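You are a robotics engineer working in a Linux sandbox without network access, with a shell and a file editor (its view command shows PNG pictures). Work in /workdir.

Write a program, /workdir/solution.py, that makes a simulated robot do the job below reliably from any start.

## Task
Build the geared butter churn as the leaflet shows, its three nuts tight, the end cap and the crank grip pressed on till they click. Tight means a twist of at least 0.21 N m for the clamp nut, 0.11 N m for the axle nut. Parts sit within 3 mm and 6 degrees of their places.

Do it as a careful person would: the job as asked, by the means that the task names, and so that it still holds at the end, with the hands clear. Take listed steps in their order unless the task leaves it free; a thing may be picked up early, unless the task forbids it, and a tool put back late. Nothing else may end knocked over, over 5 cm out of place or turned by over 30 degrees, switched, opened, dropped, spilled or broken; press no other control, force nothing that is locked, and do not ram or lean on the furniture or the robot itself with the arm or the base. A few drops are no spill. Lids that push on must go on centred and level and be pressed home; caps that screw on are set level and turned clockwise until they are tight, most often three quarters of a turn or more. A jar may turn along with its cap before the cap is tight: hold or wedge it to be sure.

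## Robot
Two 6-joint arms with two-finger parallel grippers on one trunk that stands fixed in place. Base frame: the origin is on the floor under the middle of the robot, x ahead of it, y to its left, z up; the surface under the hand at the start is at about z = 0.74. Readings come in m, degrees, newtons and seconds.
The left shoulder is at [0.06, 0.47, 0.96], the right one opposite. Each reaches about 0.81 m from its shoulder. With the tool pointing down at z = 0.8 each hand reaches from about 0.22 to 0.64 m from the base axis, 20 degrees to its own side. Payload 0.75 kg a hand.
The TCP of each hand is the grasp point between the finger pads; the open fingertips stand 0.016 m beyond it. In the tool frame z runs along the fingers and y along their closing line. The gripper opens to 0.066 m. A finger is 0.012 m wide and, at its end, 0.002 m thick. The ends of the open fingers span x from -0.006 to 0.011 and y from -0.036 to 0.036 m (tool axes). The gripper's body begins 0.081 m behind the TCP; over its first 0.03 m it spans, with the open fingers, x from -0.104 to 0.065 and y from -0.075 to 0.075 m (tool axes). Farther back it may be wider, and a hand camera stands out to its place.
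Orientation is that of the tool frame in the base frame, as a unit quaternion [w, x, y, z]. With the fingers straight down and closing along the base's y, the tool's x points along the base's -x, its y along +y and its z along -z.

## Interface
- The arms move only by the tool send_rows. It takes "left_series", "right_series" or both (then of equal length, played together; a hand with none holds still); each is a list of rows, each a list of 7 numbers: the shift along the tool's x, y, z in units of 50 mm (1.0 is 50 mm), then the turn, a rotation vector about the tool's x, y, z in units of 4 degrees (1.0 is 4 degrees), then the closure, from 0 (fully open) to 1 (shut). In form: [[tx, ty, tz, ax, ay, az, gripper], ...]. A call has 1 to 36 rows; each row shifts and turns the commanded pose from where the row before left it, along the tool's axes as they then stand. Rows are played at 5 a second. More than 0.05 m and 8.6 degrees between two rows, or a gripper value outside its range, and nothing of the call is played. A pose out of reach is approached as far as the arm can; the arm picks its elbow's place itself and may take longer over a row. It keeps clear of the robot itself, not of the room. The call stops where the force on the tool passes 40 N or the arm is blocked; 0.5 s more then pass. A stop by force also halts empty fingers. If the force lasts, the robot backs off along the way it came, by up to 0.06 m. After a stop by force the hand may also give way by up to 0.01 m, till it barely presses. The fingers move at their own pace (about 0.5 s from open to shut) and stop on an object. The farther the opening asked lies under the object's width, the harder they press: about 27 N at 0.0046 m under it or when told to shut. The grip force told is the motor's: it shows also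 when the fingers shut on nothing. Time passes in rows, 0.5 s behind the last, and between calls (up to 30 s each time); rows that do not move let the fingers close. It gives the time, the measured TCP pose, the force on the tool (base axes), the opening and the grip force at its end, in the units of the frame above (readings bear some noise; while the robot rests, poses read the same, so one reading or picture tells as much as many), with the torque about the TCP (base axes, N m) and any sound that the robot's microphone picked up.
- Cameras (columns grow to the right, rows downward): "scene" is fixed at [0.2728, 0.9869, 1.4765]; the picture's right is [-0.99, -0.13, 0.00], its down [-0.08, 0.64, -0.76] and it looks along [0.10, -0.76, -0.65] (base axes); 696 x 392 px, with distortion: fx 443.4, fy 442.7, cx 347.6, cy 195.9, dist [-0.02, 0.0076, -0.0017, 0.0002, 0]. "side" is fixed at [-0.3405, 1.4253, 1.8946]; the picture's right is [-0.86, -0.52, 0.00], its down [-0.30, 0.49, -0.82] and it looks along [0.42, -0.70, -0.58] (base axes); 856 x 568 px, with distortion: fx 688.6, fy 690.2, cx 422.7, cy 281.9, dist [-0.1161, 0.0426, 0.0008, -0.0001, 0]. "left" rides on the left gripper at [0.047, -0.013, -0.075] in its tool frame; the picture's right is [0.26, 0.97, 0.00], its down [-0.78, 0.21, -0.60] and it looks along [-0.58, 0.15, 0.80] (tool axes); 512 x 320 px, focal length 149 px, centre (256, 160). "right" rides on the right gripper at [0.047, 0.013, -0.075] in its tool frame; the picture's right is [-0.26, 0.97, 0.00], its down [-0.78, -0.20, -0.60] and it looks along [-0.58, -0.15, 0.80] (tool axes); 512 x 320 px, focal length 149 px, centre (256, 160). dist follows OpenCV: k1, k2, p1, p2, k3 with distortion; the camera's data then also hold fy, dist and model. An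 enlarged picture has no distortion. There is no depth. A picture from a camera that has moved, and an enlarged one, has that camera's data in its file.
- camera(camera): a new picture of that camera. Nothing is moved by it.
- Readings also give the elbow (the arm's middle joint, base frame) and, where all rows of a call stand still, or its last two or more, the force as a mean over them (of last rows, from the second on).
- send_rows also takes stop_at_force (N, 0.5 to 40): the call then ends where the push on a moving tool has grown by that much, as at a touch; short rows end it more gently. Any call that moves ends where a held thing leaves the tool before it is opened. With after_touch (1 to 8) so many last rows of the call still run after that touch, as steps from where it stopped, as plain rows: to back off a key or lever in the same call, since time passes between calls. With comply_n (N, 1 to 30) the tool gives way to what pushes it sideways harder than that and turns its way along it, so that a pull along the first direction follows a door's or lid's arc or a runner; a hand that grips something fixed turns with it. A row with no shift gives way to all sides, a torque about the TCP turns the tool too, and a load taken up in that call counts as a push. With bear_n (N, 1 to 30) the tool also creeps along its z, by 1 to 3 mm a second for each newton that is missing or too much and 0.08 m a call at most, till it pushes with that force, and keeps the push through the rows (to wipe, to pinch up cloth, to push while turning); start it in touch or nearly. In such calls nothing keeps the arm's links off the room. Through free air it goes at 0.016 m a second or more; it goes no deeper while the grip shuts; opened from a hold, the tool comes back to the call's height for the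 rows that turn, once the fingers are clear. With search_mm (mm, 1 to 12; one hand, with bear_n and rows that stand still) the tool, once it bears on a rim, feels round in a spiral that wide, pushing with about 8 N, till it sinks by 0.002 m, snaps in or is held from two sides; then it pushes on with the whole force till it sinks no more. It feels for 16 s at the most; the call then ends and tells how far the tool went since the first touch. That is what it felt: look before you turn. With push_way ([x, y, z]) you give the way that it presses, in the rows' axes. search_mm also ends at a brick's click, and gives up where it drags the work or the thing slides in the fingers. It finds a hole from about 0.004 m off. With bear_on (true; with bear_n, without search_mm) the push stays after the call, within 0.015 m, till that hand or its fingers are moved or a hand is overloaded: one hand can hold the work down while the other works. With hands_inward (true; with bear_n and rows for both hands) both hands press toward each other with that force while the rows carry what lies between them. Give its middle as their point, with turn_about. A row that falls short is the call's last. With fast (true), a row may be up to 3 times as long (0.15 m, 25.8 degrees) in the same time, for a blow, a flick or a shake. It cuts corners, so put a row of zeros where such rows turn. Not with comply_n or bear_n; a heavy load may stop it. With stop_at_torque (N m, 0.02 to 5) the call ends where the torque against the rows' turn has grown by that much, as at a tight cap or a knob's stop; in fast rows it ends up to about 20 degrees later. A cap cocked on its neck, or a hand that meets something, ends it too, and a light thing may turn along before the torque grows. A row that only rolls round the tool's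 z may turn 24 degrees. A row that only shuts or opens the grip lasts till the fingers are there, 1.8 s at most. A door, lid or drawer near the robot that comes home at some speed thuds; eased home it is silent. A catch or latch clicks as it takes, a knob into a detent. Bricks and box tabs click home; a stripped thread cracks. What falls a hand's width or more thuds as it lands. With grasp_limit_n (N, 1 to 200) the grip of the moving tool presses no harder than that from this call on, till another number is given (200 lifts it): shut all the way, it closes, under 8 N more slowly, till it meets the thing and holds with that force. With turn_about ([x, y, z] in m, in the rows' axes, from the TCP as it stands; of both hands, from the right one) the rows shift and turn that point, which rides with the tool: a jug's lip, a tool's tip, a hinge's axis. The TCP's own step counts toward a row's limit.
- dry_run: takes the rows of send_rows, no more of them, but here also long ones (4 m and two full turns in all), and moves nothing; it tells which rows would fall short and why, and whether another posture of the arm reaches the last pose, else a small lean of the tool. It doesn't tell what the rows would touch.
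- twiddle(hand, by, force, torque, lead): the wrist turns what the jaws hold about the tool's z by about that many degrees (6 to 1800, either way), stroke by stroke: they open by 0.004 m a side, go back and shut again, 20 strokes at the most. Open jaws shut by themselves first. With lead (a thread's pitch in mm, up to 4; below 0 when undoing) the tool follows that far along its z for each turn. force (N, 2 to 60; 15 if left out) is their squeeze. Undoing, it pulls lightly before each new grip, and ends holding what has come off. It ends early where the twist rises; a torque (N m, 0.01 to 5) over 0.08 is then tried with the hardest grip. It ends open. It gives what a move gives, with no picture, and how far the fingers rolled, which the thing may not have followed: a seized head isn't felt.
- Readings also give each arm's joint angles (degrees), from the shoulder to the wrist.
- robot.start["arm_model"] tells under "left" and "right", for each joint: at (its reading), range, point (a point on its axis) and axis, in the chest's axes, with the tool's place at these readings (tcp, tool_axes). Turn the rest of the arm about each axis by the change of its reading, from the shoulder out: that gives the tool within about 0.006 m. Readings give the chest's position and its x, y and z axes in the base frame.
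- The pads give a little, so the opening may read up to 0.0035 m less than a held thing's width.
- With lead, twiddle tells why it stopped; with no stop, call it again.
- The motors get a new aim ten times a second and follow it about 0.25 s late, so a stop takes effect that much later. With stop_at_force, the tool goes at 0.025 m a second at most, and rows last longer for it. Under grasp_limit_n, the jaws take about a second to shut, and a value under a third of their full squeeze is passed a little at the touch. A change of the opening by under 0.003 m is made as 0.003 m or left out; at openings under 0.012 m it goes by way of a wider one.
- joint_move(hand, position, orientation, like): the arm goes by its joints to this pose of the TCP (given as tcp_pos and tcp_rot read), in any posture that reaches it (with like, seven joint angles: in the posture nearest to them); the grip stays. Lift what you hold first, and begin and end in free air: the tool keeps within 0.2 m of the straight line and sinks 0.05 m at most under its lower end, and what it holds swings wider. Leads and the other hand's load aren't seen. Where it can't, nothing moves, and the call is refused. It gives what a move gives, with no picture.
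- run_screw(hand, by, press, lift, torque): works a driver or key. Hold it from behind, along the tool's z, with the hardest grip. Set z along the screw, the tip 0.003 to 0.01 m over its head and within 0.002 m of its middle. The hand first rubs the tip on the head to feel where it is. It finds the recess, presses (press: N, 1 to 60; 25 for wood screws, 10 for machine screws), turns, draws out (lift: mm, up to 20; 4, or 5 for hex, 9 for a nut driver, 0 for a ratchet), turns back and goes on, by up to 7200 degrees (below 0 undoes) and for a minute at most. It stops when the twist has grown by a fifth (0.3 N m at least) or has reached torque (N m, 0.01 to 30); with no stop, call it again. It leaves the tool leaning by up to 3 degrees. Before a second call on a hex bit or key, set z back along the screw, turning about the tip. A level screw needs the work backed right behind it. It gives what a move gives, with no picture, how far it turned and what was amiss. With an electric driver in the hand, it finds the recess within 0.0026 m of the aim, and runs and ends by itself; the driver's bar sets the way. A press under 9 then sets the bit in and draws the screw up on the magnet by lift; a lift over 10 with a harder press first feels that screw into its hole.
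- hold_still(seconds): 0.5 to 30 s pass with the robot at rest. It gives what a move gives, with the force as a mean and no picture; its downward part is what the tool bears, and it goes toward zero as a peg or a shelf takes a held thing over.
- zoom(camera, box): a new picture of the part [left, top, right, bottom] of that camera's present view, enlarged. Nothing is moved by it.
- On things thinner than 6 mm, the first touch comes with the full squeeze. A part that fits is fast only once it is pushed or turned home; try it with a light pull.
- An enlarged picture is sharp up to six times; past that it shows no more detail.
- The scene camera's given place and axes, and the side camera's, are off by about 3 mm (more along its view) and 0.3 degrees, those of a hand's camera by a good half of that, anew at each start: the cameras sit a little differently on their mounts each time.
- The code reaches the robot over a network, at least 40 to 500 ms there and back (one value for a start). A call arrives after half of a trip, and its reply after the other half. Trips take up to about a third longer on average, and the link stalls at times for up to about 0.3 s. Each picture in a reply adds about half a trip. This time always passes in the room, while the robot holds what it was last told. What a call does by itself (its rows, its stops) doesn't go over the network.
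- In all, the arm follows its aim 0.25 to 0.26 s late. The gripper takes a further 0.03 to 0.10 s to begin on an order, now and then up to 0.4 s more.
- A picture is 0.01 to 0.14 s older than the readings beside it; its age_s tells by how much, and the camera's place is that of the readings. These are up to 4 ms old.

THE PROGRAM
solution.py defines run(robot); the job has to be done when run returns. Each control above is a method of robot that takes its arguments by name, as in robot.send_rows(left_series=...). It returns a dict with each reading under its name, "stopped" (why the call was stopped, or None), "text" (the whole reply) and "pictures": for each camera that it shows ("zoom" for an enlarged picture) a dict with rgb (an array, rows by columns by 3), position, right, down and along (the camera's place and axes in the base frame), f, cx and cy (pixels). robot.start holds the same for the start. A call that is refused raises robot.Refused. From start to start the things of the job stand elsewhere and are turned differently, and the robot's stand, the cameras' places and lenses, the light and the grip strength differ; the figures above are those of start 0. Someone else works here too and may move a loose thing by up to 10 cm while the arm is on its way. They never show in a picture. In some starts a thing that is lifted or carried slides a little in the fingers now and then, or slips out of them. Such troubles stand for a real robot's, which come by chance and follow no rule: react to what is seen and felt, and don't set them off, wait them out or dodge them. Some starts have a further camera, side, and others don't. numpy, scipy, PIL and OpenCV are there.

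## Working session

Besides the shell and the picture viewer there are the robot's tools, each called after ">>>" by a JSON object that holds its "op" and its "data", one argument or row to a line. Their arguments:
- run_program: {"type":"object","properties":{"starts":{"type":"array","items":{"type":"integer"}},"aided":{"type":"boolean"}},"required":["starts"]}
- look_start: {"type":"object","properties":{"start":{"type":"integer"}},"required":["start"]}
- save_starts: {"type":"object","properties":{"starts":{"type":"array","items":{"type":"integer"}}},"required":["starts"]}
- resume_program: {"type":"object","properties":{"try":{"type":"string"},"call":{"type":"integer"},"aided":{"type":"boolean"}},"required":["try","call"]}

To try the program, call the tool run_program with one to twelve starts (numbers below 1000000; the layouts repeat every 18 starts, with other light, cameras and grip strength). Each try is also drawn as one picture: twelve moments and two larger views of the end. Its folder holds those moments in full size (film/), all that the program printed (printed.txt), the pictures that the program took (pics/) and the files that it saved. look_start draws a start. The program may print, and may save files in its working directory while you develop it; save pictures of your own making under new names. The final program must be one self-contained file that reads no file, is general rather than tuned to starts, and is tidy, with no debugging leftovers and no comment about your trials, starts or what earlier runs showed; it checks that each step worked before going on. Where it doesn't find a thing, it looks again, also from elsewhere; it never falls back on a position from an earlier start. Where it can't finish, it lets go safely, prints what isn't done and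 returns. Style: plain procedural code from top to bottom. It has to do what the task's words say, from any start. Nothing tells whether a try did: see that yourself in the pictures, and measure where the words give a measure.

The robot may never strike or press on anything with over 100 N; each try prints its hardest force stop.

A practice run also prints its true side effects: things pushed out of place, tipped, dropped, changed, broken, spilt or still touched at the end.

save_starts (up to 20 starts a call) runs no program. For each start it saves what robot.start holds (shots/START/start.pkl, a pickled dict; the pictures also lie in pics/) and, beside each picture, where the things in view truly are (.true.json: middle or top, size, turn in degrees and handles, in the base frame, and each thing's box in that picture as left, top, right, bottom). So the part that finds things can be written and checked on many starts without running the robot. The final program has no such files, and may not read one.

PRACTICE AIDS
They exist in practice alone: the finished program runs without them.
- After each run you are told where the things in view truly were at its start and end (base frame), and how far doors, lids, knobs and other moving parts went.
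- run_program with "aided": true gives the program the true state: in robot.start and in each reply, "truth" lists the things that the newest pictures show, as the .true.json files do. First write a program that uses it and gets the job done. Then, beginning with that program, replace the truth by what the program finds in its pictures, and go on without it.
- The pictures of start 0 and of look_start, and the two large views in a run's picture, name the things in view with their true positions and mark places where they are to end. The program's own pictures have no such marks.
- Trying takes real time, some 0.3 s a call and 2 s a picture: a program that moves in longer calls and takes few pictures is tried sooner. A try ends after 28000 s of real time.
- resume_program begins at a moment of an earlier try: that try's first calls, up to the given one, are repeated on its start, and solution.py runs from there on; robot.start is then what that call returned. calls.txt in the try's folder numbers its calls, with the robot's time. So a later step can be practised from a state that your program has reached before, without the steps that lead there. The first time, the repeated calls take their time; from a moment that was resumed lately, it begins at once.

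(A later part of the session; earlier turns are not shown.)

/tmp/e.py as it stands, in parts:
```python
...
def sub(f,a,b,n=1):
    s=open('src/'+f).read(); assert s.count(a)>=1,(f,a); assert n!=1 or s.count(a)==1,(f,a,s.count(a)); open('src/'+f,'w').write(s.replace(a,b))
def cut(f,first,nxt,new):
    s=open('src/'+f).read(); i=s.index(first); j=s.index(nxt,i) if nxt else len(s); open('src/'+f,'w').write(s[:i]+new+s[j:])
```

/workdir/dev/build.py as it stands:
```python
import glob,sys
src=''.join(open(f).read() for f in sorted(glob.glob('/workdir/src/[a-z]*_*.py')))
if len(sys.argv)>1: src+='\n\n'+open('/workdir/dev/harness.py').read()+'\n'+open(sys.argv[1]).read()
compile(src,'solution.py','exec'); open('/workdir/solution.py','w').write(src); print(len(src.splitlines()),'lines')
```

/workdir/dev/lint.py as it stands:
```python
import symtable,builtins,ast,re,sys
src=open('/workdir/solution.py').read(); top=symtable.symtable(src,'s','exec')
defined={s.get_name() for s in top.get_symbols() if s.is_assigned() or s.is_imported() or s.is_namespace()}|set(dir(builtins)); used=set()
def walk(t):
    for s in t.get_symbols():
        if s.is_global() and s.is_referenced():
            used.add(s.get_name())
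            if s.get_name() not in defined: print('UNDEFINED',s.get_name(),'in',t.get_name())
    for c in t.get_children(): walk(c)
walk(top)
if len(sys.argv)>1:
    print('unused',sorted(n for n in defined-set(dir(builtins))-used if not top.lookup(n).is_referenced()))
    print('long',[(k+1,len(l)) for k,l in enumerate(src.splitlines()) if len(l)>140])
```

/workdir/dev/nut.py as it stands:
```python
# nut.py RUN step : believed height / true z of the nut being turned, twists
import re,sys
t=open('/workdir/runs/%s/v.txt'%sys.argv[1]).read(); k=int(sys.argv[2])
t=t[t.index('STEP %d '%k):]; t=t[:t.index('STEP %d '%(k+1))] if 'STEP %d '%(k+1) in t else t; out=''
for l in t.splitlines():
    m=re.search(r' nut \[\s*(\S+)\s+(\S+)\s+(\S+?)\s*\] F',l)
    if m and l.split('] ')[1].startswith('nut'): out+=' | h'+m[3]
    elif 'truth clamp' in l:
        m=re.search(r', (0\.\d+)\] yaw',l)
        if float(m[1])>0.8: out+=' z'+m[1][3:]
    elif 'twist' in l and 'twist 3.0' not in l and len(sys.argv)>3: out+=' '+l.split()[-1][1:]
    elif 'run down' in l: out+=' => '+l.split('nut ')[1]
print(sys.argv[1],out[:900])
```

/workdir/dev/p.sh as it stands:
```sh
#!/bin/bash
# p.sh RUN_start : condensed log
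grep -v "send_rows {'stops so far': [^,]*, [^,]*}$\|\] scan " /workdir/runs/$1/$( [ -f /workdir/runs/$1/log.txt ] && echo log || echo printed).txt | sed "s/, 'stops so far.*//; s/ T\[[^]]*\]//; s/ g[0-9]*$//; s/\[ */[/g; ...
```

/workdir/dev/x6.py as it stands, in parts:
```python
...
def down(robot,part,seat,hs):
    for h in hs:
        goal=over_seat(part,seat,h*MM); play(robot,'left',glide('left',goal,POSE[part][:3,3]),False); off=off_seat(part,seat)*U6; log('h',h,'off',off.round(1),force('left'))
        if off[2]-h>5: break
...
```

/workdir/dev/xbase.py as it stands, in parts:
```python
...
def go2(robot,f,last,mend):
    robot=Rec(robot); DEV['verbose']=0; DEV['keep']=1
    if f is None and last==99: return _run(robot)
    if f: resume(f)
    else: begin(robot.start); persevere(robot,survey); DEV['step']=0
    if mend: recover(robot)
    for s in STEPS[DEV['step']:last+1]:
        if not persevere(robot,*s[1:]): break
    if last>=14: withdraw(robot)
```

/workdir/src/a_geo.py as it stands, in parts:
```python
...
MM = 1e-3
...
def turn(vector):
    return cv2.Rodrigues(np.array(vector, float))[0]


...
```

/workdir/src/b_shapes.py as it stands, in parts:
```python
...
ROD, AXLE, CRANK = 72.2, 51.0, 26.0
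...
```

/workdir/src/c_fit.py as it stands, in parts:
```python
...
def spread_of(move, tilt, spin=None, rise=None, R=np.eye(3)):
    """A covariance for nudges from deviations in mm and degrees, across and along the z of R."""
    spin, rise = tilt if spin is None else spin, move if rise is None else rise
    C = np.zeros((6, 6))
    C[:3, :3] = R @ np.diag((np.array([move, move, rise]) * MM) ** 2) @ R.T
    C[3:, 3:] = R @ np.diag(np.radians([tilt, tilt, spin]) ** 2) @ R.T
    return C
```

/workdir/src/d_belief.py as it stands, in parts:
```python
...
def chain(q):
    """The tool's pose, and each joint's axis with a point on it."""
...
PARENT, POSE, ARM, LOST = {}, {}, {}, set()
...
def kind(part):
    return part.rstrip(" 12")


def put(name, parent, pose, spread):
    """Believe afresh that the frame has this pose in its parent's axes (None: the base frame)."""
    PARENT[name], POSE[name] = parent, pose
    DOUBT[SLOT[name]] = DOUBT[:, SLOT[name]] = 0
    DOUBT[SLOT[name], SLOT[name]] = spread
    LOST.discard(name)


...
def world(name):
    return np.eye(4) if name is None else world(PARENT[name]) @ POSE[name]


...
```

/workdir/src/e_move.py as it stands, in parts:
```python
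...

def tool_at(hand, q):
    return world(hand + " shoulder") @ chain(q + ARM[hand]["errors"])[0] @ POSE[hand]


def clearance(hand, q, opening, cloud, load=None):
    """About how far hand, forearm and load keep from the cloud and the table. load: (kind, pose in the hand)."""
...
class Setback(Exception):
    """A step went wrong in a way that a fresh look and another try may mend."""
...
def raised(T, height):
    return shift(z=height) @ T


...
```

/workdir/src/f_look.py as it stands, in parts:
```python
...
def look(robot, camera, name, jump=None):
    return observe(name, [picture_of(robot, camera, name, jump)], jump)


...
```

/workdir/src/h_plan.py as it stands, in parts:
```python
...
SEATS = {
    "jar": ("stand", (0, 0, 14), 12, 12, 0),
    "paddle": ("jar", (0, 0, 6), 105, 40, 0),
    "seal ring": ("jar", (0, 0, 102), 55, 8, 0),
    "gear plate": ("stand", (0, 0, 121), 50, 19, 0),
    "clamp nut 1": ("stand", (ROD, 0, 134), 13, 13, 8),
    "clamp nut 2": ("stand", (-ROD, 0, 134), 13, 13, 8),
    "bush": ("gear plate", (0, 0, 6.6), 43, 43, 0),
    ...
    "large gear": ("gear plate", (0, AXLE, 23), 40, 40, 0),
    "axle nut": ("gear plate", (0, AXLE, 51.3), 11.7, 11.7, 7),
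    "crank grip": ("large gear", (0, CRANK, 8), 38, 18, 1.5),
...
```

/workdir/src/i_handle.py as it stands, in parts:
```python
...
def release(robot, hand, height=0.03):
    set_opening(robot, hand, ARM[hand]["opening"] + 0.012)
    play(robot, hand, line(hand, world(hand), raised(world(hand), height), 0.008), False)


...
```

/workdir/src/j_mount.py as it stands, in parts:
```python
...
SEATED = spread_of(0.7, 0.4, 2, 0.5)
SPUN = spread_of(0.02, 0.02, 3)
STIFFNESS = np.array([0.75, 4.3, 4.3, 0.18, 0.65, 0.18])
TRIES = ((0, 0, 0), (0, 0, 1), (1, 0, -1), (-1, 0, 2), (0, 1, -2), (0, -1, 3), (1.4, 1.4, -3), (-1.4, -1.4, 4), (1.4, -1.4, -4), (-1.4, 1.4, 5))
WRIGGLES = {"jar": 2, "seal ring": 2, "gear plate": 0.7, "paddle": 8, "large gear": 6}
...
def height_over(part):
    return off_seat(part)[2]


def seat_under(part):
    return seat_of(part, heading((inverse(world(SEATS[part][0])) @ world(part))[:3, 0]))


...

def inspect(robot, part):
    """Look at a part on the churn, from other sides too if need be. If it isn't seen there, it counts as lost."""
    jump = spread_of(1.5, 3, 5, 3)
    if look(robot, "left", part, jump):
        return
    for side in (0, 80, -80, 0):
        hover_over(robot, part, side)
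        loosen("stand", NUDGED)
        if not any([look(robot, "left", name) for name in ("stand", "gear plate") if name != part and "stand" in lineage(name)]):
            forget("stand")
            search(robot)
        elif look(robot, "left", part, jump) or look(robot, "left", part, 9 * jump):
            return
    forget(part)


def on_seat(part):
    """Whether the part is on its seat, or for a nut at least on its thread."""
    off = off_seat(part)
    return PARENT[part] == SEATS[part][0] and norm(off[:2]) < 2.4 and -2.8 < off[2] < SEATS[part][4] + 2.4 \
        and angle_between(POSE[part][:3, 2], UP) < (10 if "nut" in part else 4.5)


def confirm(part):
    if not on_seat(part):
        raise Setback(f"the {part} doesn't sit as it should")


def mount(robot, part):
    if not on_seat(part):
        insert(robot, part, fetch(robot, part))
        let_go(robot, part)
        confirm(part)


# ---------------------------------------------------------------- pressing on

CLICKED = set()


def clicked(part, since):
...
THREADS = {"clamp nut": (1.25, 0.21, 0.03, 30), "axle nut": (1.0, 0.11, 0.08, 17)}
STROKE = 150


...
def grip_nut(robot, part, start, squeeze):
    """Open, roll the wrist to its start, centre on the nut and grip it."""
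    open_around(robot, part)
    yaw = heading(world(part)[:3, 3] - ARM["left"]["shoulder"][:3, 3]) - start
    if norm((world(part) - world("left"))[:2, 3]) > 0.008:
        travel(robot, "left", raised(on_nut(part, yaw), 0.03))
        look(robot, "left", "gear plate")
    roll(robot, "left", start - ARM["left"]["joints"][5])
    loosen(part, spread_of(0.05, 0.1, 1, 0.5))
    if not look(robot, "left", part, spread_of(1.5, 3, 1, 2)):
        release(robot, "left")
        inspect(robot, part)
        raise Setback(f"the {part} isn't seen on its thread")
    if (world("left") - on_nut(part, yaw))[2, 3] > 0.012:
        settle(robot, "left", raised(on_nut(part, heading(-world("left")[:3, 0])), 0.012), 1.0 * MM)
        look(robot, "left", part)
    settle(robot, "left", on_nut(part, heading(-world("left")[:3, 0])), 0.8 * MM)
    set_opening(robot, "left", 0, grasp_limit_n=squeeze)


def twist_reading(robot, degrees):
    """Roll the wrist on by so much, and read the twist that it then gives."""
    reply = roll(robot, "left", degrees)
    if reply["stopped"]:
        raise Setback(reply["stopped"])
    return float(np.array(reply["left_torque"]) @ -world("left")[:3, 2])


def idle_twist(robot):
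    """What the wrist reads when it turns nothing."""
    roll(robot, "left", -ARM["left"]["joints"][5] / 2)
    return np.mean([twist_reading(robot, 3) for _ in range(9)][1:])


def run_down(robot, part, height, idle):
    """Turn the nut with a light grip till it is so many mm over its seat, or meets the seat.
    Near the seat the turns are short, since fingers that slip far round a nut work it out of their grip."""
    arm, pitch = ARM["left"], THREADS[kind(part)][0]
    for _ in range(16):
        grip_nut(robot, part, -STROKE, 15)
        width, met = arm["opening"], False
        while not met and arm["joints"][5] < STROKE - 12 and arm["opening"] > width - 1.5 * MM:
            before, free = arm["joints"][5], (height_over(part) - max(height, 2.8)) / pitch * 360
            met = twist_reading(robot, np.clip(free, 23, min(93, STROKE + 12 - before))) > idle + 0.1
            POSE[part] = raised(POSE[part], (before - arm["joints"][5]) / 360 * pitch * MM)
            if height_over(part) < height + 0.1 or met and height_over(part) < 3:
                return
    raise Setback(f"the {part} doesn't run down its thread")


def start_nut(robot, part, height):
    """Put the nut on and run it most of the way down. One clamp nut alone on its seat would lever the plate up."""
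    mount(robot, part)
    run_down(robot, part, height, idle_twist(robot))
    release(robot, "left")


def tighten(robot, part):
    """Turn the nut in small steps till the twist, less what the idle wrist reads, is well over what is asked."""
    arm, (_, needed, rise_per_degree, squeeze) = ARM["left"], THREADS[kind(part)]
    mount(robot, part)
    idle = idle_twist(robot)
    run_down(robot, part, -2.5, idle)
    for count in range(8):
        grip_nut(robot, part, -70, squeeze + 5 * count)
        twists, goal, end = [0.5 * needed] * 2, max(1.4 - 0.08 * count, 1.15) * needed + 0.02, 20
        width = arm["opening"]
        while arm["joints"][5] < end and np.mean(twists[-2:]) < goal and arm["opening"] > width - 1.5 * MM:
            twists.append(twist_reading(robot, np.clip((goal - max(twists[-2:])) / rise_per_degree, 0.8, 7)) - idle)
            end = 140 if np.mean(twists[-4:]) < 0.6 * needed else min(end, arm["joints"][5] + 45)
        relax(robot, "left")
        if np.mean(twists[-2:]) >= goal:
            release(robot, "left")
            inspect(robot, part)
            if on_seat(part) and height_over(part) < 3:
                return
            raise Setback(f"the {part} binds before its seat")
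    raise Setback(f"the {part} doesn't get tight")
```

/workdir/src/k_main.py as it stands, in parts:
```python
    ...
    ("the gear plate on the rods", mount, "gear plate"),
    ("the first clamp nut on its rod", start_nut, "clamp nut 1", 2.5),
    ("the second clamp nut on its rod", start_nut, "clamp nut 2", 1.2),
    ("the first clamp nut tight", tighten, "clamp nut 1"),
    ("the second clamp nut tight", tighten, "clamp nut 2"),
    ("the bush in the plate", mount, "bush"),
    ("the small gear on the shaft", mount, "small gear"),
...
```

```bash
cd /workdir; cp -r src bak/src_ctx9a; cat > /tmp/p1.py <<'E'
exec(open('/tmp/e.py').read())
sub('h_plan.py','(ROD, 0, 134), 13, 13, 8)','(ROD, 0, 135.6), 11.4, 11.4, 6.4)')
sub('h_plan.py','(-ROD, 0, 134), 13, 13, 8)','(-ROD, 0, 135.6), 11.4, 11.4, 6.4)')
sub('h_plan.py','(0, AXLE, 51.3), 11.7, 11.7, 7)','(0, AXLE, 52.7), 10.3, 10.3, 5.6)')
sub('j_mount.py','''def inspect(robot, part):
    """Look at a part on the churn, from other sides too if need be. If it isn't seen there, it counts as lost."""
    jump = spread_of(1.5, 3, 5, 3)
    if look(robot, "left", part, jump):
        return
    for side''','''def inspect(robot, part):
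    if not look(robot, "left", part, ASKEW):
        inspect_churn(robot, part)


def inspect_churn(robot, part):
    """See where the churn stands and the part on it, from several sides if need be. If it isn't there, it counts as lost."""
    for side''')
sub('j_mount.py','elif look(robot, "left", part, jump) or look(robot, "left", part, 9 * jump):','elif look(robot, "left", part, ASKEW) or look(robot, "left", part, 9 * ASKEW):')
sub('j_mount.py','SPUN = spread_of(0.02, 0.02, 3)\n','SPUN = spread_of(0.02, 0.02, 3)\nASKEW = spread_of(1.5, 3, 5, 3)\n')
sub('j_mount.py','''    if not look(robot, "left", part, spread_of(1.5, 3, 1, 2)):
        release(robot, "left")
        inspect(robot, part)
        raise''','''    expected = raised(seat_under(part), height_over(part) * MM)
    if not (look(robot, "left", part, spread_of(1.5, 3, 1, 2)) and on_seat(part)):
        release(robot, "left")
        put(part, SEATS[part][0], expected, SEATED)
        inspect_churn(robot, part)
        raise''')
sub('j_mount.py','''STROKE = 150
''','''CLAMP_NUTS = ("clamp nut 1", "clamp nut 2")
STROKE = 150
''')
sub('j_mount.py','''def twist_reading(robot, degrees):
    """Roll the wrist on by so much, and read the twist that it then gives."""''','''def twist_reading(robot, degrees):
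    """Roll the wrist on by so much, clockwise from above, and read the twist that it then gives."""''')
sub('j_mount.py','max(height, 2.8)','max(height, 1.5)')
sub('j_mount.py','or met and height_over(part) < 3:','or met and height_over(part) < 4.5:')
sub('j_mount.py','so many mm over its seat, or meets the seat.','so many mm over its seat, or bears on what it holds.')
cut('j_mount.py','def start_nut','def tighten','''def ease_off(robot, part):
    """Undo the nut by two thirds of a turn."""
    grip_nut(robot, part, 120, 45)
    twist_reading(robot, -240)
    POSE[part] = raised(POSE[part], THREADS[kind(part)][0] * 2 / 3 * MM)
    release(robot, "left")


def start_nut(robot, part):
    """Put the nut on and run it half way down. One clamp nut alone on its seat would lever the plate up."""
    mount(robot, part)
    if height_over(part) > 3.8:
        run_down(robot, part, 3, idle_twist(robot))
        release(robot, "left")


''')
sub('j_mount.py','run_down(robot, part, -2.5, idle)','run_down(robot, part, -3.5, idle)')
sub('j_mount.py','''            if on_seat(part) and height_over(part) < 3:
                return
            raise Setback(f"the {part} binds before its seat")
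    raise Setback(f"the {part} doesn't get tight")''','''            confirm(part)
            if height_over(part) < 1.8:
                return
            ease_off(robot, part)
            raise Setback(f"the {part} binds before its seat")
    raise Setback(f"the {part} doesn't get tight")


def tighten_clamp_nuts(robot):
    """The plate see-saws between the nuts. So one feels for its seat and is eased off, and the other is tightened first."""
    for part in CLAMP_NUTS:
        start_nut(robot, part)
    low, high = sorted(CLAMP_NUTS, key=height_over)
    run_down(robot, low, -3.5, idle_twist(robot))
    ease_off(robot, low)
    tighten(robot, high)
    tighten(robot, low)''')
sub('k_main.py','''    ("the first clamp nut on its rod", start_nut, "clamp nut 1", 2.5),
    ("the second clamp nut on its rod", start_nut, "clamp nut 2", 1.2),
    ("the first clamp nut tight", tighten, "clamp nut 1"),
    ("the second clamp nut tight", tighten, "clamp nut 2"),
''','''    ("the first clamp nut on its rod", start_nut, "clamp nut 1"),
    ("the second clamp nut on its rod", start_nut, "clamp nut 2"),
    ("the clamp nuts tight", tighten_clamp_nuts),
''')
sub('e_move.py','''def tool_at(hand, q):
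    return world(hand + " shoulder") @ chain(q + ARM[hand]["errors"])[0] @ POSE[hand]


''','')
E
python3 /tmp/p1.py; grep -ln "tool_at" dev/*.py; sed -i 's/if last>=14: withdraw/if last>=13: withdraw/' dev/xbase.py; grep -n "def seat_of" -A3 src/h_plan.py; cat src/f_look.py; ls runs/039_start59/cp | grep step; grep -a "STEP" runs/039_start59/log.txt
```

```text
132:def seat_of(part, yaw):
133-    return standing(*np.array(SEATS[part][1]) * MM, yaw)
134-
135-


# ---------------------------------------------------------------- looking

LENS = {}
LEAST_MATCH = {"jar": 0.22, "gear plate": 0.35, "small gear": 0.33, "clamp nut": 0.38, "axle nut": 0.38}
FLOOR = spread_of(0.12, 0.15)


def eye_of(camera):
    return camera + " camera" if camera in HANDS else camera


def snapshot(robot, camera, box=None):
    if box is None:
        raw = robot.camera(camera=camera)["pictures"][camera]
    else:
        raw = robot.zoom(camera=camera, box=[float(v) for v in box])["pictures"]["zoom"]
    return dict(as_picture(raw), camera=camera, T=world(eye_of(camera)))


def close_up(robot, camera, points, margin):
    """An enlarged picture of the points with so many metres around them."""
    lens = dict(LENS[camera], T=world(eye_of(camera)))
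    size = np.array(lens["rgb"].shape[1::-1], float)
    uv = np.clip(project(lens, points), 0, size)
    border = margin * lens["f"] / norm(points.mean(0) - lens["T"][:3, 3]) + 3
    half = size / 2 * np.clip(((np.ptp(uv, axis=0) + 2 * border) / size).max(), 1 / 6, 1)
    middle = np.clip((uv.min(0) + uv.max(0)) / 2, half, size - half)
    return snapshot(robot, camera, np.r_[middle - half, middle + half] if half[0] < 0.45 * size[0] else None)


def cover_for(name, camera, without=()):
    """All the triangles that may stand between the camera and the thing."""
    tris = [carry(world(other), SHAPES[kind(other)]["tris"]) for other in known_things(without) if other != name]
    if camera in HANDS:
        tris.append(carry(world(camera), fingers_shape(ARM[camera]["opening"] - 0.6 * MM)["tris"] * (1.04, 1, 1) + (0, 0, 0.5 * MM)))
    return np.concatenate(tris + [NOTHING])


def examine(name, pics, extra=0.0):
    """Fit the thing where it is believed to be. The pictures are from one camera that hasn't moved since."""
    camera = pics[0]["camera"]
    for pic in pics:
        pic["T"] = world(eye_of(camera))
    return fit(SHAPES[kind(name)], world(name), pics, doubt_between(name, eye_of(camera)) + extra, cover_for(name, camera))


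def convincing(name, found):
    return found["match"] > LEAST_MATCH.get(kind(name), 0.42) and found["seen"] > 60


def observe(name, pics, jump=None):
    """Learn the thing's place from the pictures. jump: the covariance of a shift that it may have had unseen."""
    found = examine(name, pics)
    if jump is not None:
        axes = np.kron(np.eye(2), world(PARENT[name])[:3, :3])
        farther = examine(name, pics, axes @ jump @ axes.T)
        if convincing(name, farther) and farther["match"] > found["worth"] + 0.06:
            loosen(name, jump)
            found = farther
    if convincing(name, found):
        learn(name, eye_of(pics[0]["camera"]), found, FLOOR)
    return convincing(name, found)


def picture_of(robot, camera, name, jump=None):
    spread = doubt_between(name, eye_of(camera)) + (0 if jump is None else jump)
    return close_up(robot, camera, carry(world(name), CLOUDS[kind(name)]), 2.2 * np.sqrt(np.linalg.eigvalsh(spread[:3, :3]).max()))


def look(robot, camera, name, jump=None):
    return observe(name, [picture_of(robot, camera, name, jump)], jump)


def calibrate_camera(robot, hand):
    """Learn from the fingers' outline how the camera sits on the hand."""
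    for opening in (0.024, FULL_OPENING):
        set_opening(robot, hand, opening)
        pics = [snapshot(robot, hand), snapshot(robot, hand, (164, 80, 348, 195))]
        found = fit(fingers_shape(ARM[hand]["opening"]), world(hand), pics[::-1], doubt_between(hand, eye_of(hand)))
        if found["match"] > 0.4:
            learn(hand, eye_of(hand), found, spread_of(0.15, 0.3))
            ARM[hand]["calibrated"] = True


def begin(start):
    for table in (PARENT, POSE, ARM, LENS):
        table.clear()
    DOUBT[:] = 0
    for name in PARTS + ("leaflet",):
        put(name, None, np.eye(4), 0)
        forget(name)
    for camera, raw in start["pictures"].items():
        LENS[camera] = as_picture(raw)
        if camera not in HANDS:
            put(camera, None, LENS[camera]["T"], spread_of(3, 0.3, rise=6, R=LENS[camera]["T"][:3, :3]))
    chest = frame(np.array(start["chest axes"]).T, start["chest position"])
    for hand in HANDS:
        shoulder = chest @ shift(0.06, 0.47 * SIDE[hand])
        q = angles(inverse(shoulder) @ read_pose(start, hand))
        ARM[hand] = {"shoulder": shoulder, "joints": q, "errors": np.zeros(6), "aim": q, "bias": np.zeros(6),
                     "closure": 0.0, "opening": start[hand + "_gripper_width"], "calibrated": False}
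        put(hand + " shoulder", None, shoulder, spread_of(8, 0.3))
        put(hand + " flange", hand + " shoulder", chain(q)[0], np.diag(np.radians([1.5, 1, 1, 3.5, 2.2, 2.6]) ** 2))
        put(hand, hand + " flange", np.eye(4), FLEX)
        mount = about_z(-14.86 * SIDE[hand]) @ about_y(-36.66) @ about_z(90)
        put(eye_of(hand), hand, frame(mount, (0.047, -0.0126 * SIDE[hand], -0.075)), spread_of(2, 0.25))
step0.pkl
step1.pkl
step2.pkl
step3.pkl
step4.pkl
step5.pkl
step6.pkl
step7.pkl
step8.pkl
[45 45s] STEP 0 real 79
[130 179s] STEP 1 jar real 204
[162 219s] STEP 2 paddle real 243
[201 265s] STEP 3 seal ring real 293
[235 306s] STEP 4 gear plate real 336
[295 398s] STEP 5 clamp nut 1 2.5 real 423
[425 574s] STEP 6 clamp nut 2 1.2 real 676
[1051 1428s] STEP 7 clamp nut 1 real 1818
[1088 1470s] STEP 8 clamp nut 2 real 1872
```

```bash
cd /workdir; cat dev/mk.sh; dev/mk.sh 'go(robot, f="/workdir/runs/039_start59/cp/step5.pkl", last=7)'; python3 dev/lint.py x | head -20
```

```text
#!/bin/bash
# usage: mk.sh 'go(robot, ...)'
cd /workdir; (cat dev/xbase.py; cat dev/extra.py 2>/dev/null; echo "def run(robot): ${1:-go(robot)}") > /tmp/x.py; python3 dev/build.py /tmp/x.py
2347 lines
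unused ['box', 'cloud_of', 'traceback', 'truth_poses', 'upright_holds']
long [(1078, 144), (1166, 145), (1332, 141), (1487, 141), (1767, 144), (2242, 208), (2244, 178), (2254, 141), (2256, 209), (2257, 171), (2263, 190), (2272, 199), (2280, 241), (2287, 141), (2299, 142), (2300, 148), (2303, 181), (2304, 148), (2305, 185), (2306, 184), (2310, 154), (2311, 144), (2314, 208), (2325, 164), (2336, 149)]
```

>>> {"op": "resume_program", "data": {
  "try": "039_start59",
  "call": 295,
  "aided": true
}}

```text
start 59: the program ran to its end; ended at 956 s after 459 calls; force stops 0; side effects: none; picture: runs/040_start59/film.png
truly, at the start (base frame, m): churn stand middle [0.51, 0.033, 0.814], turned -83.0 degrees; churn jar middle [0.65, 0.228, 0.795], turned 67.0 degrees; churn paddle middle [0.508, 0.372, 0.816], turned 176.0 degrees; seal ring middle [0.314, 0.131, 0.746], turned -170.0 degrees; gear plate middle [0.532, -0.248, 0.771], turned -76.0 degrees; shaft bush middle [0.338, 0.358, 0.748], turned 34.0 degrees; small gear middle [0.37, -0.228, 0.749], turned 71.0 degrees; large gear middle [0.293, -0.162, 0.754], turned 90.0 degrees; clamp nut middle [0.365, -0.011, 0.748], turned -69.0 degrees; clamp nut middle [0.336, 0.284, 0.748], turned 94.0 degrees; axle nut middle [0.372, -0.128, 0.748], turned 114.0 degrees; end cap middle [0.266, 0.034, 0.747], turned 133.0 degrees; crank grip middle [0.482, -0.121, 0.751], turned 7.0 degrees
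truly, at the end (base frame, m): churn stand middle [0.497, 0.277, 0.814], turned -84.0 degrees; churn jar middle [0.497, 0.276, 0.809], turned 62.0 degrees; churn paddle middle [0.497, 0.277, 0.836], turned 156.0 degrees; seal ring middle [0.496, 0.277, 0.862], turned -160.0 degrees; gear plate middle [0.489, 0.276, 0.892], turned 96.0 degrees; shaft bush middle [0.338, 0.358, 0.748], turned 34.0 degrees; small gear middle [0.37, -0.228, 0.749], turned 71.0 degrees; large gear middle [0.293, -0.162, 0.754], turned 90.0 degrees; clamp nut middle [0.504, 0.205, 0.882], turned -43.0 degrees; clamp nut middle [0.49, 0.349, 0.882], turned 2.0 degrees; axle nut middle [0.372, -0.128, 0.748], turned 114.0 degrees; end cap middle [0.266, 0.034, 0.747], turned 133.0 degrees; crank grip middle [0.317, 0.027, 0.751], turned 49.0 degrees; leaflet middle [0.768, -0.145, 0.873], turned -93.0 degrees
real 1220;
```

```bash
cd /workdir; dev/p.sh 040_start59 200 | head -40; for k in 5 6 7; do python3 dev/nut.py 040_start59 $k t | cut -c1-900; done
```

```text
[295 0s] STEP 5 clamp nut 1 real 319
[308 415s] took left clamp nut 1 tilt -1 in hand [-0.2 0.2 0.3 -1. 0.2 0.4] w26.8
[326 437s] lower clamp nut 1 from 11.4 [-0.8 -0. 6. 0.5 0.3 -0.4] F[8.5, -4.0, 4.1] w27.0
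[330 441s] seated clamp nut 1 [-0.3 -0.7 6.8] 0.1 deg err [-1. -15. -1.] yaw 35/-40 tilt 0/0
[407 546s] run down clamp nut 1 3.0 idle 0.09
[409 550s] STEP 6 clamp nut 2 real 505
[421 566s] took left clamp nut 2 tilt 0 in hand [-0.2 -0. 0.3 -0.2 0.2 -1.9] w25.9
[435 581s] lower clamp nut 2 from 11.4 [0. -0.2 6.7 -0.1 0.1 -0.1] F[0.8, 0.2, 8.7] w25.9
[439 585s] seated clamp nut 2 [-0. -0.2 6.7] 0.1 deg err [1. -14. -1.] yaw 36/130 tilt 0/0
[500 669s] run down clamp nut 2 3.0 idle 0.09
[502 672s] STEP 7 real 663
[546 725s] run down clamp nut 1 0.6 idle 0.08
-16 [624 822s] run down clamp nut 2 -0.3 idle 0.07
23 27 25 20 27 32 33 31 32 38 37 35 22 32 38 31 33 40 35 37 35 34 38 37 36 35 41 37 [662 859s] seated clamp nut 2 [0.6 0.3 -0.5] 0.2 deg err [2. -15. -1.] yaw 36/2 tilt 0/0
[683 885s] run down clamp nut 1 0.7 idle 0.07
11 10 15 13 21 25 18 24 20 25 28 27 28 29 31 27 26 33 31 29 31 28 31 32 34 32 36 32 33 30 33 35 30 32 35 32 34 29 33 29 35 24 31 25 24 18 11 32 37 37 [754 955s] seated clamp nut 1 [1.3 0.8 0.8] 0.3 de
040_start59  z89 | h7.5 z89 .10 .13 .13 .06 | h7. z88 .14 .09 .13 .12 | h6.2 z87 .07 .13 .11 .11 | h5.4 z86 .13 .08 .13 .11 | h4.5 z85 .12 .11 .11 .12 | h3.5 z84 .09 .12 => 1 3.0 idle 0.09
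040_start59  z84 z89 | h7. z84 z89 .04 .09 .12 .11 | h6.2 z84 z88 .08 .12 .07 .11 | h5.2 z84 z87 .11 .09 .11 .11 | h4.2 z84 z86 .11 .12 .13 .09 | h3.2 z84 z85 .07 => 2 3.0 idle 0.09
040_start59  | h2.5 z84 z85 .10 .08 .11 .11 | h1.7 z83 z85 .07 .14 .08 .10 .10 .11 .15 .12 .12 .16 .16 .25 => 1 0.6 idle 0.08 | h0.8 z82 z85 0.16 | h2.8 z82 z85 .06 .10 .09 .13 | h1.8 z82 z84 .12 .13 .15 .13 .15 .11 .09 .14 .08 .09 | h0.8 z82 z83 .11 .13 .11 .09 .10 .09 .09 .11 .16 .16 .13 .12 .13 | h-0.2 z82 z82 .15 .21 => 2 -0.3 idle 0.07 | h-0.4 z82 z82 .23 .27 .25 .20 .27 .32 .33 .31 .32 .38 .37 .35 .22 .32 .38 .31 .33 .40 .35 .37 .35 .34 .38 .37 .36 .35 .41 .37 z82 z82 | h0.8 z82 z82 .24 => 1 0.7 idle 0.07 | h0.6 z82 z82 .11 .10 .15 .13 .21 .25 .18 .24 .20 .25 .28 .27 .28 .29 .31 .27 .26 .33 .31 .29 .31 .28 .31 | h0.8 z82 z82 .32 .34 .32 .36 .32 .33 .30 .33 .35 .30 .32 .35 .32 .34 .29 .33 .29 .35 .24 .31 .25 .24 .18 .11 .32 .37 .37 z82 z82
```

```bash
cd /workdir; cat src/h_plan.py
```

```text
# ---------------------------------------------------------------- choosing holds

# For each kind: how high the fingertips go on it and how wide it is there (mm), and the turns of the hand that suit it.
ANY_TURN = range(0, 360, 15)
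HOLDS = {
    "jar": (88, 3.3, ANY_TURN),
    "paddle": (112, 8, ANY_TURN),
    "seal ring": (5, 9.6, ANY_TURN),
    "gear plate": (15, 22, ANY_TURN),
    "clamp nut": (4.5, 27.4, ANY_TURN),
    "bush": (7.5, 23.8, ANY_TURN),
    "small gear": (10, 18, ANY_TURN),
    "end cap": (3.5, 15.7, ANY_TURN),
    "large gear": (14, 22, (45, 60, 75, 90, 105, 120, 135, 225, 240, 255, 270, 285, 300, 315)),
    "axle nut": (4.5, 24.6, ANY_TURN),
    "crank grip": (30, 23, ANY_TURN),
}
WALLS = {"jar": 48.35, "seal ring": 47.2}
TILTS = (0, 10, 20, 30, 38, 44, 49, 52, -10, -20, -30)
HOVER = 0.045


def open_for(part):
    return min(HOLDS[kind(part)][1] + 18, 66) * MM


def tool_on(point, yaw, tilt, forward=2.5):
    """The tool's pose with the point between the fingertips, leaning about their closing line."""
    R = about_z(yaw) @ about_y(-tilt) @ DOWN
    lift = 4 * np.cos(np.radians(tilt)) + 5 * abs(np.sin(np.radians(tilt)))
    return frame(R, np.array(point) + UP * lift * MM - R @ (forward * MM, 0, 12 * MM))


def lean_cost(tilt):
    return abs(tilt) / 25 + 0.4 * (tilt < 0)


def upright_holds(name):
    """Each hold on an upright part as (cost, lean, pose of the tool in the part's axes)."""
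    tip, _, yaws = HOLDS[name]
    holds = []
    for yaw in yaws:
        spots = [about_z(yaw)[:2, 1] * WALLS[name] * side for side in (1, -1)] if name in WALLS else \
            [(0, AXLE * (name == "gear plate"))]
        askew = np.interp(abs(wrap(yaw, 180)), (0, 30, 90), (0, 0.75, 15)) * (name == "gear plate")
        holds += [(lean_cost(tilt) + askew, tilt, tool_on(np.r_[spot, tip] * MM, yaw, tilt, 1.0 if "nut" in name and not tilt else 2.5))
                  for spot in spots for tilt in TILTS]
    return holds


UPRIGHT_HOLDS = {name: upright_holds(name) for name in HOLDS}


def upright(part):
    return world(part)[2, 2] > 0.85


def holds_on(part):
    """The holds on the part as it stands or lies now."""
    name, pose = kind(part), world(part)
    if upright(part):
        return UPRIGHT_HOLDS[name]
    waist = carry(pose, (0, 0, (HOLDS[name][0] + 5) * MM))
    waist[2] = max(waist[2] - 5 * MM, TABLE + 2 * MM)
    yaws = ANY_TURN if pose[2, 2] < -0.85 else heading(pose[:3, 2]) + np.array([0, 180])
    return [(lean_cost(tilt), tilt, inverse(pose) @ tool_on(waist + about_z(yaw)[:, 1] * WALLS.get(name, 0) * MM, yaw, tilt))
            for yaw in yaws for tilt in TILTS + (-40,)]


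def strain(q):
    """How awkward a posture is; infinite if the arm can't take it."""
    cramp = max(q[1] - 67, 0) / 3 + max(55 - q[2], 0) / 25 + max(q[4] - 105, 0) / 25
    return abs(q[5]) / 150 + abs(q[3]) / 90 + cramp if allowed(q) else np.inf


def tightness(hand, tool, opening, cloud):
    """How close the hand comes to things on its way down to the pose; infinite if too close."""
    room = min(clearance(hand, within_reach(hand, raised(tool, h)), opening, cloud) for h in (0, 0.025, 0.06))
    return max(0.018 - room, 0) / 0.007 if room > 0.005 else np.inf


def cheapest(options, further, limit=np.inf):
    """The option, a tuple that begins with its cost, that is cheapest once the dearer test is added."""
    best = None
    for option in sorted(options, key=lambda o: o[0]):
        if option[0] >= limit:
            break
        cost = option[0] + further(option)
        if cost < limit:
            best, limit = (cost,) + option[1:], cost
    return best


def ways_to_take(part):
    """Each (cost, hand, lean, hold) with which an arm reaches the part."""
    ways = [(cost + strain(joints_for(hand, world(part) @ hold)), hand, tilt, hold) for cost, tilt, hold in holds_on(part) for hand in HANDS]
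    return [way for way in ways if way[0] < np.inf]


def best_way(part, ways, cloud):
    return cheapest(ways, lambda o: tightness(o[1], world(part) @ o[3], open_for(part), cloud)) or (np.inf,)


def stretch(hand, points):
    """How far out from the shoulder the points lie, seen from above."""
    return np.linalg.norm(np.asarray(points)[..., :2] - ARM[hand]["shoulder"][:2, 3], axis=-1)


# ---------------------------------------------------------------- planning the assembly

# For each part: what it goes on and its place there, then the heights above that place (mm) at which it
# first passes something, at which it begins to fit closely, and at which it rests before it is screwed or pressed.
SEATS = {
    "jar": ("stand", (0, 0, 14), 12, 12, 0),
    "paddle": ("jar", (0, 0, 6), 105, 40, 0),
    "seal ring": ("jar", (0, 0, 102), 55, 8, 0),
    "gear plate": ("stand", (0, 0, 121), 50, 19, 0),
    "clamp nut 1": ("stand", (ROD, 0, 135.6), 11.4, 11.4, 6.4),
    "clamp nut 2": ("stand", (-ROD, 0, 135.6), 11.4, 11.4, 6.4),
    "bush": ("gear plate", (0, 0, 6.6), 43, 43, 0),
    "small gear": ("paddle", (0, 0, 124), 27, 27, 0),
    "end cap": ("paddle", (0, 0, 144), 7, 7, 1.5),
    "large gear": ("gear plate", (0, AXLE, 23), 40, 40, 0),
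    "axle nut": ("gear plate", (0, AXLE, 52.7), 10.3, 10.3, 5.6),
    "crank grip": ("large gear", (0, CRANK, 8), 38, 18, 1.5),
}
SEAT_TURNS = {"gear plate": (0, 180), "small gear": (0, 90, 180, 270)}


def seat_of(part, yaw):
    return standing(*np.array(SEATS[part][1]) * MM, yaw)


def later_trouble(part, pose):
    """How hard this pose of a part makes it to fit the ones that follow."""
    if part == "gear plate":
        return max(stretch("left", carry(pose, (0, AXLE * MM, 0))) - 0.48, 0) / 0.02
    if part == "large gear":
        pin = carry(pose, (0, CRANK * MM, 0))
        near = norm((pin - world("paddle")[:3, 3])[:2])
        return max(stretch("left", pin) - 0.5, 0) / 0.02 + max(0.07 - near, 0) / 0.01
    return 0


def plan_mount(part, most_tilt=90):
    """The cheapest (cost, hold, yaw on the seat) for the left hand to take the part and fit it, or None."""
    if not upright(part):
        return None
    parent, here, cloud = world(SEATS[part][0]), world(part), obstacles([part])
    home = (parent @ seat_of(part, 0))[:3, 3]
    above = cloud[(cloud[:, 2] > home[2] + (HOLDS[kind(part)][0] + 3) * MM) & (np.hypot(*(cloud - home)[:, :2].T) > 0.01)]
    seats = [(yaw, parent @ seat_of(part, yaw)) for yaw in SEAT_TURNS.get(part, range(0, 360, 20))]

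    def fitting(hold):
        options = [(strain(joints_for("left", raised(seat @ hold, SEATS[part][2] * MM))) + later_trouble(part, seat), yaw, seat @ hold)
                   for yaw, seat in seats]
        return cheapest(options, lambda o: tightness("left", o[2], (HOLDS[kind(part)][1] + 10) * MM, above)) or (np.inf,)

    options = [(cost + strain(joints_for("left", here @ hold)), hold) for cost, tilt, hold in holds_on(part)
               if abs(tilt) <= most_tilt * ("nut" not in part)]
    best = cheapest(options, lambda o: tightness("left", here @ o[1], open_for(part), cloud) + fitting(o[1])[0])
    return best and best + (fitting(best[1])[1],)


# ---------------------------------------------------------------- planning moves on the table

SPOTS = np.array([(x, y, TABLE) for x in np.arange(0.26, 0.63, 0.02) for y in np.arange(-0.3, 0.63, 0.02)])
TABLE_TOP = {"edge": 0.0, "end": 0.68}
BASE = np.array([0.09, 0.062])
TRAIL = 0.16
CHURN = np.concatenate([CLOUDS["stand"], carry(seat_of("jar", 0), CLOUDS["jar"])] + [
    carry(seat_of("gear plate", yaw) @ T, CLOUDS[name])
    for yaw in (0, 180) for name, T in (("gear plate", np.eye(4)), ("large gear", seat_of("large gear", 0)))])


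def off_the_table():
    """Outlines of the floor in front of the table and beside it."""
    edge, end = TABLE_TOP["edge"], TABLE_TOP["end"]
    return [np.array([(x, y, 0) for x in xs for y in ys]) for xs, ys in (((0, edge), (-0.7, 0.9)), ((0, 1), (end, 0.9)))]


def room_map(outlines):
    """A function that tells how far points lie from all the outlines, seen from above."""
    free = np.full((400, 250), 255, np.uint8)
    for points in outlines:
        cv2.fillConvexPoly(free, cv2.convexHull(((points[:, :2] + (0, 0.7)) / 0.004).astype(np.int32)), 0)
    room = cv2.distanceTransform(free, cv2.DIST_L2, 5) * 0.004
    return lambda points: sample(room, (points[..., :2] + (0, 0.7)) / 0.004)


def ground_of(part, pose):
    """Points all over the part, seen from above."""
    cloud = carry(pose, CLOUDS[kind(part)])[:, :2]
    points = np.concatenate([cloud.mean(0) + (cloud - cloud.mean(0)) * share for share in (1, 0.7, 0.4, 0.1)])
    return level(points[np.unique(np.round(points / 0.008), axis=0, return_index=True)[1]], 0)


def rests_for(part, hold):
    """The ways to rest the part from this hold, as (cost, pose over the origin): as it is, or turned toward upright."""
    R = world(part)[:3, :3]
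    if upright(part):
        turns = [(0, swing(R[:, 2], UP))]
    elif R[2, 2] < -0.85:
        turns = [(18, np.eye(3))] + [(9, turn(R @ hold[:3, 1] * np.pi / 2 * way)) for way in (1, -1)]
    else:
        turns = [(9, np.eye(3)), (0, swing(R[:, 2], UP))]
    rests = []
    for cost, change in turns:
        lean = change @ R @ hold[:3, :3]
        if -0.72 < lean[2, 0] < 0.73 and lean[2, 2] < -0.6 or -0.78 < lean[2, 0] < 0 > lean[2, 2]:
            rest = frame(change @ R)
            rest[:3, 3] = -rest[:3, 2] * (1, 1, 0) * HEIGHT[kind(part)] / 2 - UP * carry(rest, CLOUDS[kind(part)])[:, 2].min()
            rests.append((cost, rest))
    return rests


def next_trouble(part, place, cloud):
    """How hard it will be to go on from this place: for the left hand to take the part, or for a hand to stand it up."""
    if place[2, 2] < -0.5:
        return 0
    if place[2, 2] > 0.5:
        tools = [(cost, "left", place @ hold) for cost, tilt, hold in UPRIGHT_HOLDS[kind(part)] if tilt in (0, 20, 38)]
    else:
        waist = place[:3, 3] + place[:3, 2] * 0.03
        tools = [(1.8, hand, tool_on(waist, heading(place[:3, 2] * way), tilt)) for way, tilt in ((-1, 44), (1, -40)) for hand in HANDS]
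    options = [(cost + strain(joints_for(hand, T)), hand, T) for cost, hand, T in tools]
    best = cheapest(options, lambda o: tightness(o[1], o[2], open_for(part), cloud), 13)
    return max(best[0] - 3, 0) if best else 10


def plan_move(part, reserved=(), ignored=()):
    """The cheapest (cost, hand, hold, place) that brings the part nearer to being fitted by the left hand, or None.
    A part that is in a hand already keeps its hold. reserved: outlines to keep off. ignored: parts that may be cleared away."""
    here, cloud, known = world(part), obstacles((part,) + ignored), {}
    things = [carry(world(name), CLOUDS[kind(name)]) for name in known_things((part,) + ignored + HANDS)]
    things += off_the_table() + [PLATFORM, carry(world("stand"), CHURN)] + list(reserved)
    room, headroom = room_map(things), room_map([p[p[:, 2] > TABLE + 0.07] for p in things if p[:, 2].max() > TABLE + 0.07])
    bother = np.linalg.norm(SPOTS - here[:3, 3], axis=1) + np.maximum(TABLE_TOP["edge"] + 0.11 - SPOTS[:, 0], 0) / 0.07

    def placing(hand, hold):
        options = []
        for cost, rest in rests_for(part, hold):
            ground = ground_of(part, rest)
            for yaw in range(0, 360, 20):
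                turned = frame(about_z(yaw)) @ rest
                tool = turned @ hold
                wrist = np.linalg.norm(SPOTS + carry(tool, (0, 0, -HAND_LENGTH)) - ARM[hand]["shoulder"][:3, 3], axis=1)
                handle, gaps = SPOTS + carry(tool, (0, 0, 0.012)), room(SPOTS[:, None] + ground @ about_z(yaw).T).min(1)
                far = stretch("left", handle)
                costs = cost + bother + np.maximum(far - 0.53, 0) / 0.03 + np.maximum(0.33 - far, 0) / 0.02
                costs += np.where(gaps > 0.015, np.maximum(0.045 - gaps, 0) / 0.025, np.inf) + np.maximum(0.09 - headroom(handle), 0) / 0.025
                costs += np.where(wrist < 0.587, np.maximum(wrist - 0.56, 0) / 0.03, np.inf)
                for k in np.argsort(costs)[:12 if cost == 0 else 3]:
                    place = shift(*SPOTS[k]) @ turned
                    options.append((costs[k] + strain(joints_for(hand, raised(place @ hold, 0.01))), place))
        return cheapest(options, lambda o: tightness(hand, o[1] @ hold, open_for(part), cloud) + retaking(o[1]), 35) or (np.inf,)

    def retaking(place):
        key = place.tobytes()
        if key not in known:
            known[key] = next_trouble(part, place, cloud)
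        return known[key]

    groups = {}
    for way in ways_to_take(part):
        groups.setdefault((way[1], way[2], way[3][2, 2] > 0), []).append(way)
    holds = [(0, PARENT[part], 0, inverse(POSE[part]))] if PARENT[part] in HANDS else \
        [best_way(part, ways, obstacles([part])) for ways in groups.values()]
    best = cheapest(holds, lambda o: placing(o[1], o[3])[0])
    return best and (best[0], best[1], best[3], placing(best[1], best[3])[1])


def plan_clearing(part, reserved, cost):
    """A place for the part that costs much less than this, as an outline, with the smaller parts that lie on it."""
    small = tuple(other for other in PARTS if PARENT[other] is None and RADIUS[kind(other)] < RADIUS[kind(part)] and other != part)
    plan = plan_move(part, reserved, small)
    if not plan:
        return None, []
    outline = carry(plan[3], CLOUDS[kind(part)])
    room = room_map([outline])
    blockers = [other for other in small if room(carry(world(other), CLOUDS[kind(other)])).min() < 0.03]
    return outline, blockers * bool(plan[0] + 1.5 + len(blockers) < cost)


def rods_of(pose):
    return carry(pose, [(ROD * MM, 0, 0), (-ROD * MM, 0, 0)])


def trailed(pose, rod, way, distance):
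    """The stand's pose after one rod has been pulled so far along a heading; it follows like a trailer."""
    start = rods_of(pose)[rod]
    askew = np.radians(wrap(heading(start - pose[:3, 3]) - way))
    yaw = way + np.degrees(2 * np.arctan(np.tan(askew / 2) * np.exp(-distance / TRAIL)))
    return frame(about_z(yaw + 180 * rod), start + about_z(way)[:, 0] * distance - about_z(yaw)[:, 0] * ROD * MM)


def in_the_way(track, rod):
    """The loose parts that the stand or the hand would meet along these poses of the stand."""
    blockers = []
    for part in PARTS[1:]:
        if PARENT[part] is None:
            pose, radius = world(part), RADIUS[kind(part)] if upright(part) else HEIGHT[kind(part)]
            seen = np.array([carry(inverse(T), pose[:3, 3])[:2] for T in track])
            gaps = np.linalg.norm(np.maximum(np.abs(seen) - BASE, 0), axis=1) - radius
            to_hand = np.linalg.norm(seen - (ROD * MM * (1 - 2 * rod), 0), axis=1) - radius
            if gaps.min() < 0.018 or HEIGHT[kind(part)] > 0.1 and to_hand.min() < 0.06:
                blockers.append(part)
    return blockers


def loose_near(pose):
    return [part for part in PARTS[1:] if PARENT[part] is None and norm((world(part) - pose)[:2, 3]) < 0.3]


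def hindrance(part, ways, cloud):
    """How much harder the cloud makes it to take the part."""
    return min(best_way(part, ways, cloud)[0], 15) - min(best_way(part, ways, PLATFORM)[0], 15)


def hemmed_in(stand):
    """The loose parts that would be much harder to take once the churn stands at this pose."""
    return [part for part in loose_near(stand) if part in PARTS[4:] and hindrance(part, ways_to_take(part), carry(stand, CHURN)) > 1.1]


def plan_drag():
    """The cheapest (cost, rod, heading, track, parts in the way, tool's pose) to get the stand in reach, or None.
    A track of one pose means that the stand may stay."""
    here = world("stand")
    ways = {part: ways_to_take(part) for part in loose_near(here)}
    shut_off = [part for part in ways if hindrance(part, ways[part], carry(here, CLOUDS["stand"])) > 2]
    far = stretch("left", rods_of(here)).max()
    options = [(max(far - 0.54, 0) / 0.012, 0, 0, [here], [])] if far < 0.562 else []
    for rod in (0, 1):
        for way in range(40, 230, 10):
            if angle_between(rods_of(here)[rod] - here[:3, 3], about_z(way)[:, 0]) < 80:
                track = [trailed(here, rod, way, d) for d in np.arange(0, 0.36, 0.015)]
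                for k, end in enumerate(track[2:], 2):
                    far, margin = stretch("left", rods_of(end)).max(), carry(end, CLOUDS["stand"])[:, 0].min() - TABLE_TOP["edge"]
                    if margin > 0 and far > 0.42:
                        blockers = in_the_way(track[:k + 1], rod)
                        cost = 2 + max(far - 0.525, 0) / 0.012 + len(blockers) + 0.06 * k + max(0.07 - margin, 0) / 0.05
                        options.append((cost, rod, way, track[:k + 1], blockers))

    def holding(rod, way, track, blockers):
        if len(track) == 1:
            return 0, None
        cloud, others = obstacles(blockers), obstacles(blockers + ["stand"])
        pull = shift(*rods_of(track[-1])[rod] - rods_of(here)[rod])
        tools = [(tilt, tool_on(rods_of(here)[rod] + 0.072 * UP, way + side, tilt) @ shift(z=0.01))
                 for side in (90, -90) for tilt in (0, 10, 20, 30, 38)]
        return cheapest([(tilt / 50 + (strain(joints_for("left", T)) + strain(joints_for("left", pull @ T))) / 2, T) for tilt, T in tools],
                        lambda o: (tightness("left", o[1], 0.04, cloud) + tightness("left", pull @ o[1], 0.04, others)) / 2) or (np.inf,)

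    def hindering(track):
        return sum(hindrance(part, ways[part], carry(track[-1], CLOUDS["stand"])) for part in shut_off)

    best = cheapest(options, lambda o: holding(*o[1:])[0] + hindering(o[3]))
    return best and best + (holding(*best[1:])[1],)
```

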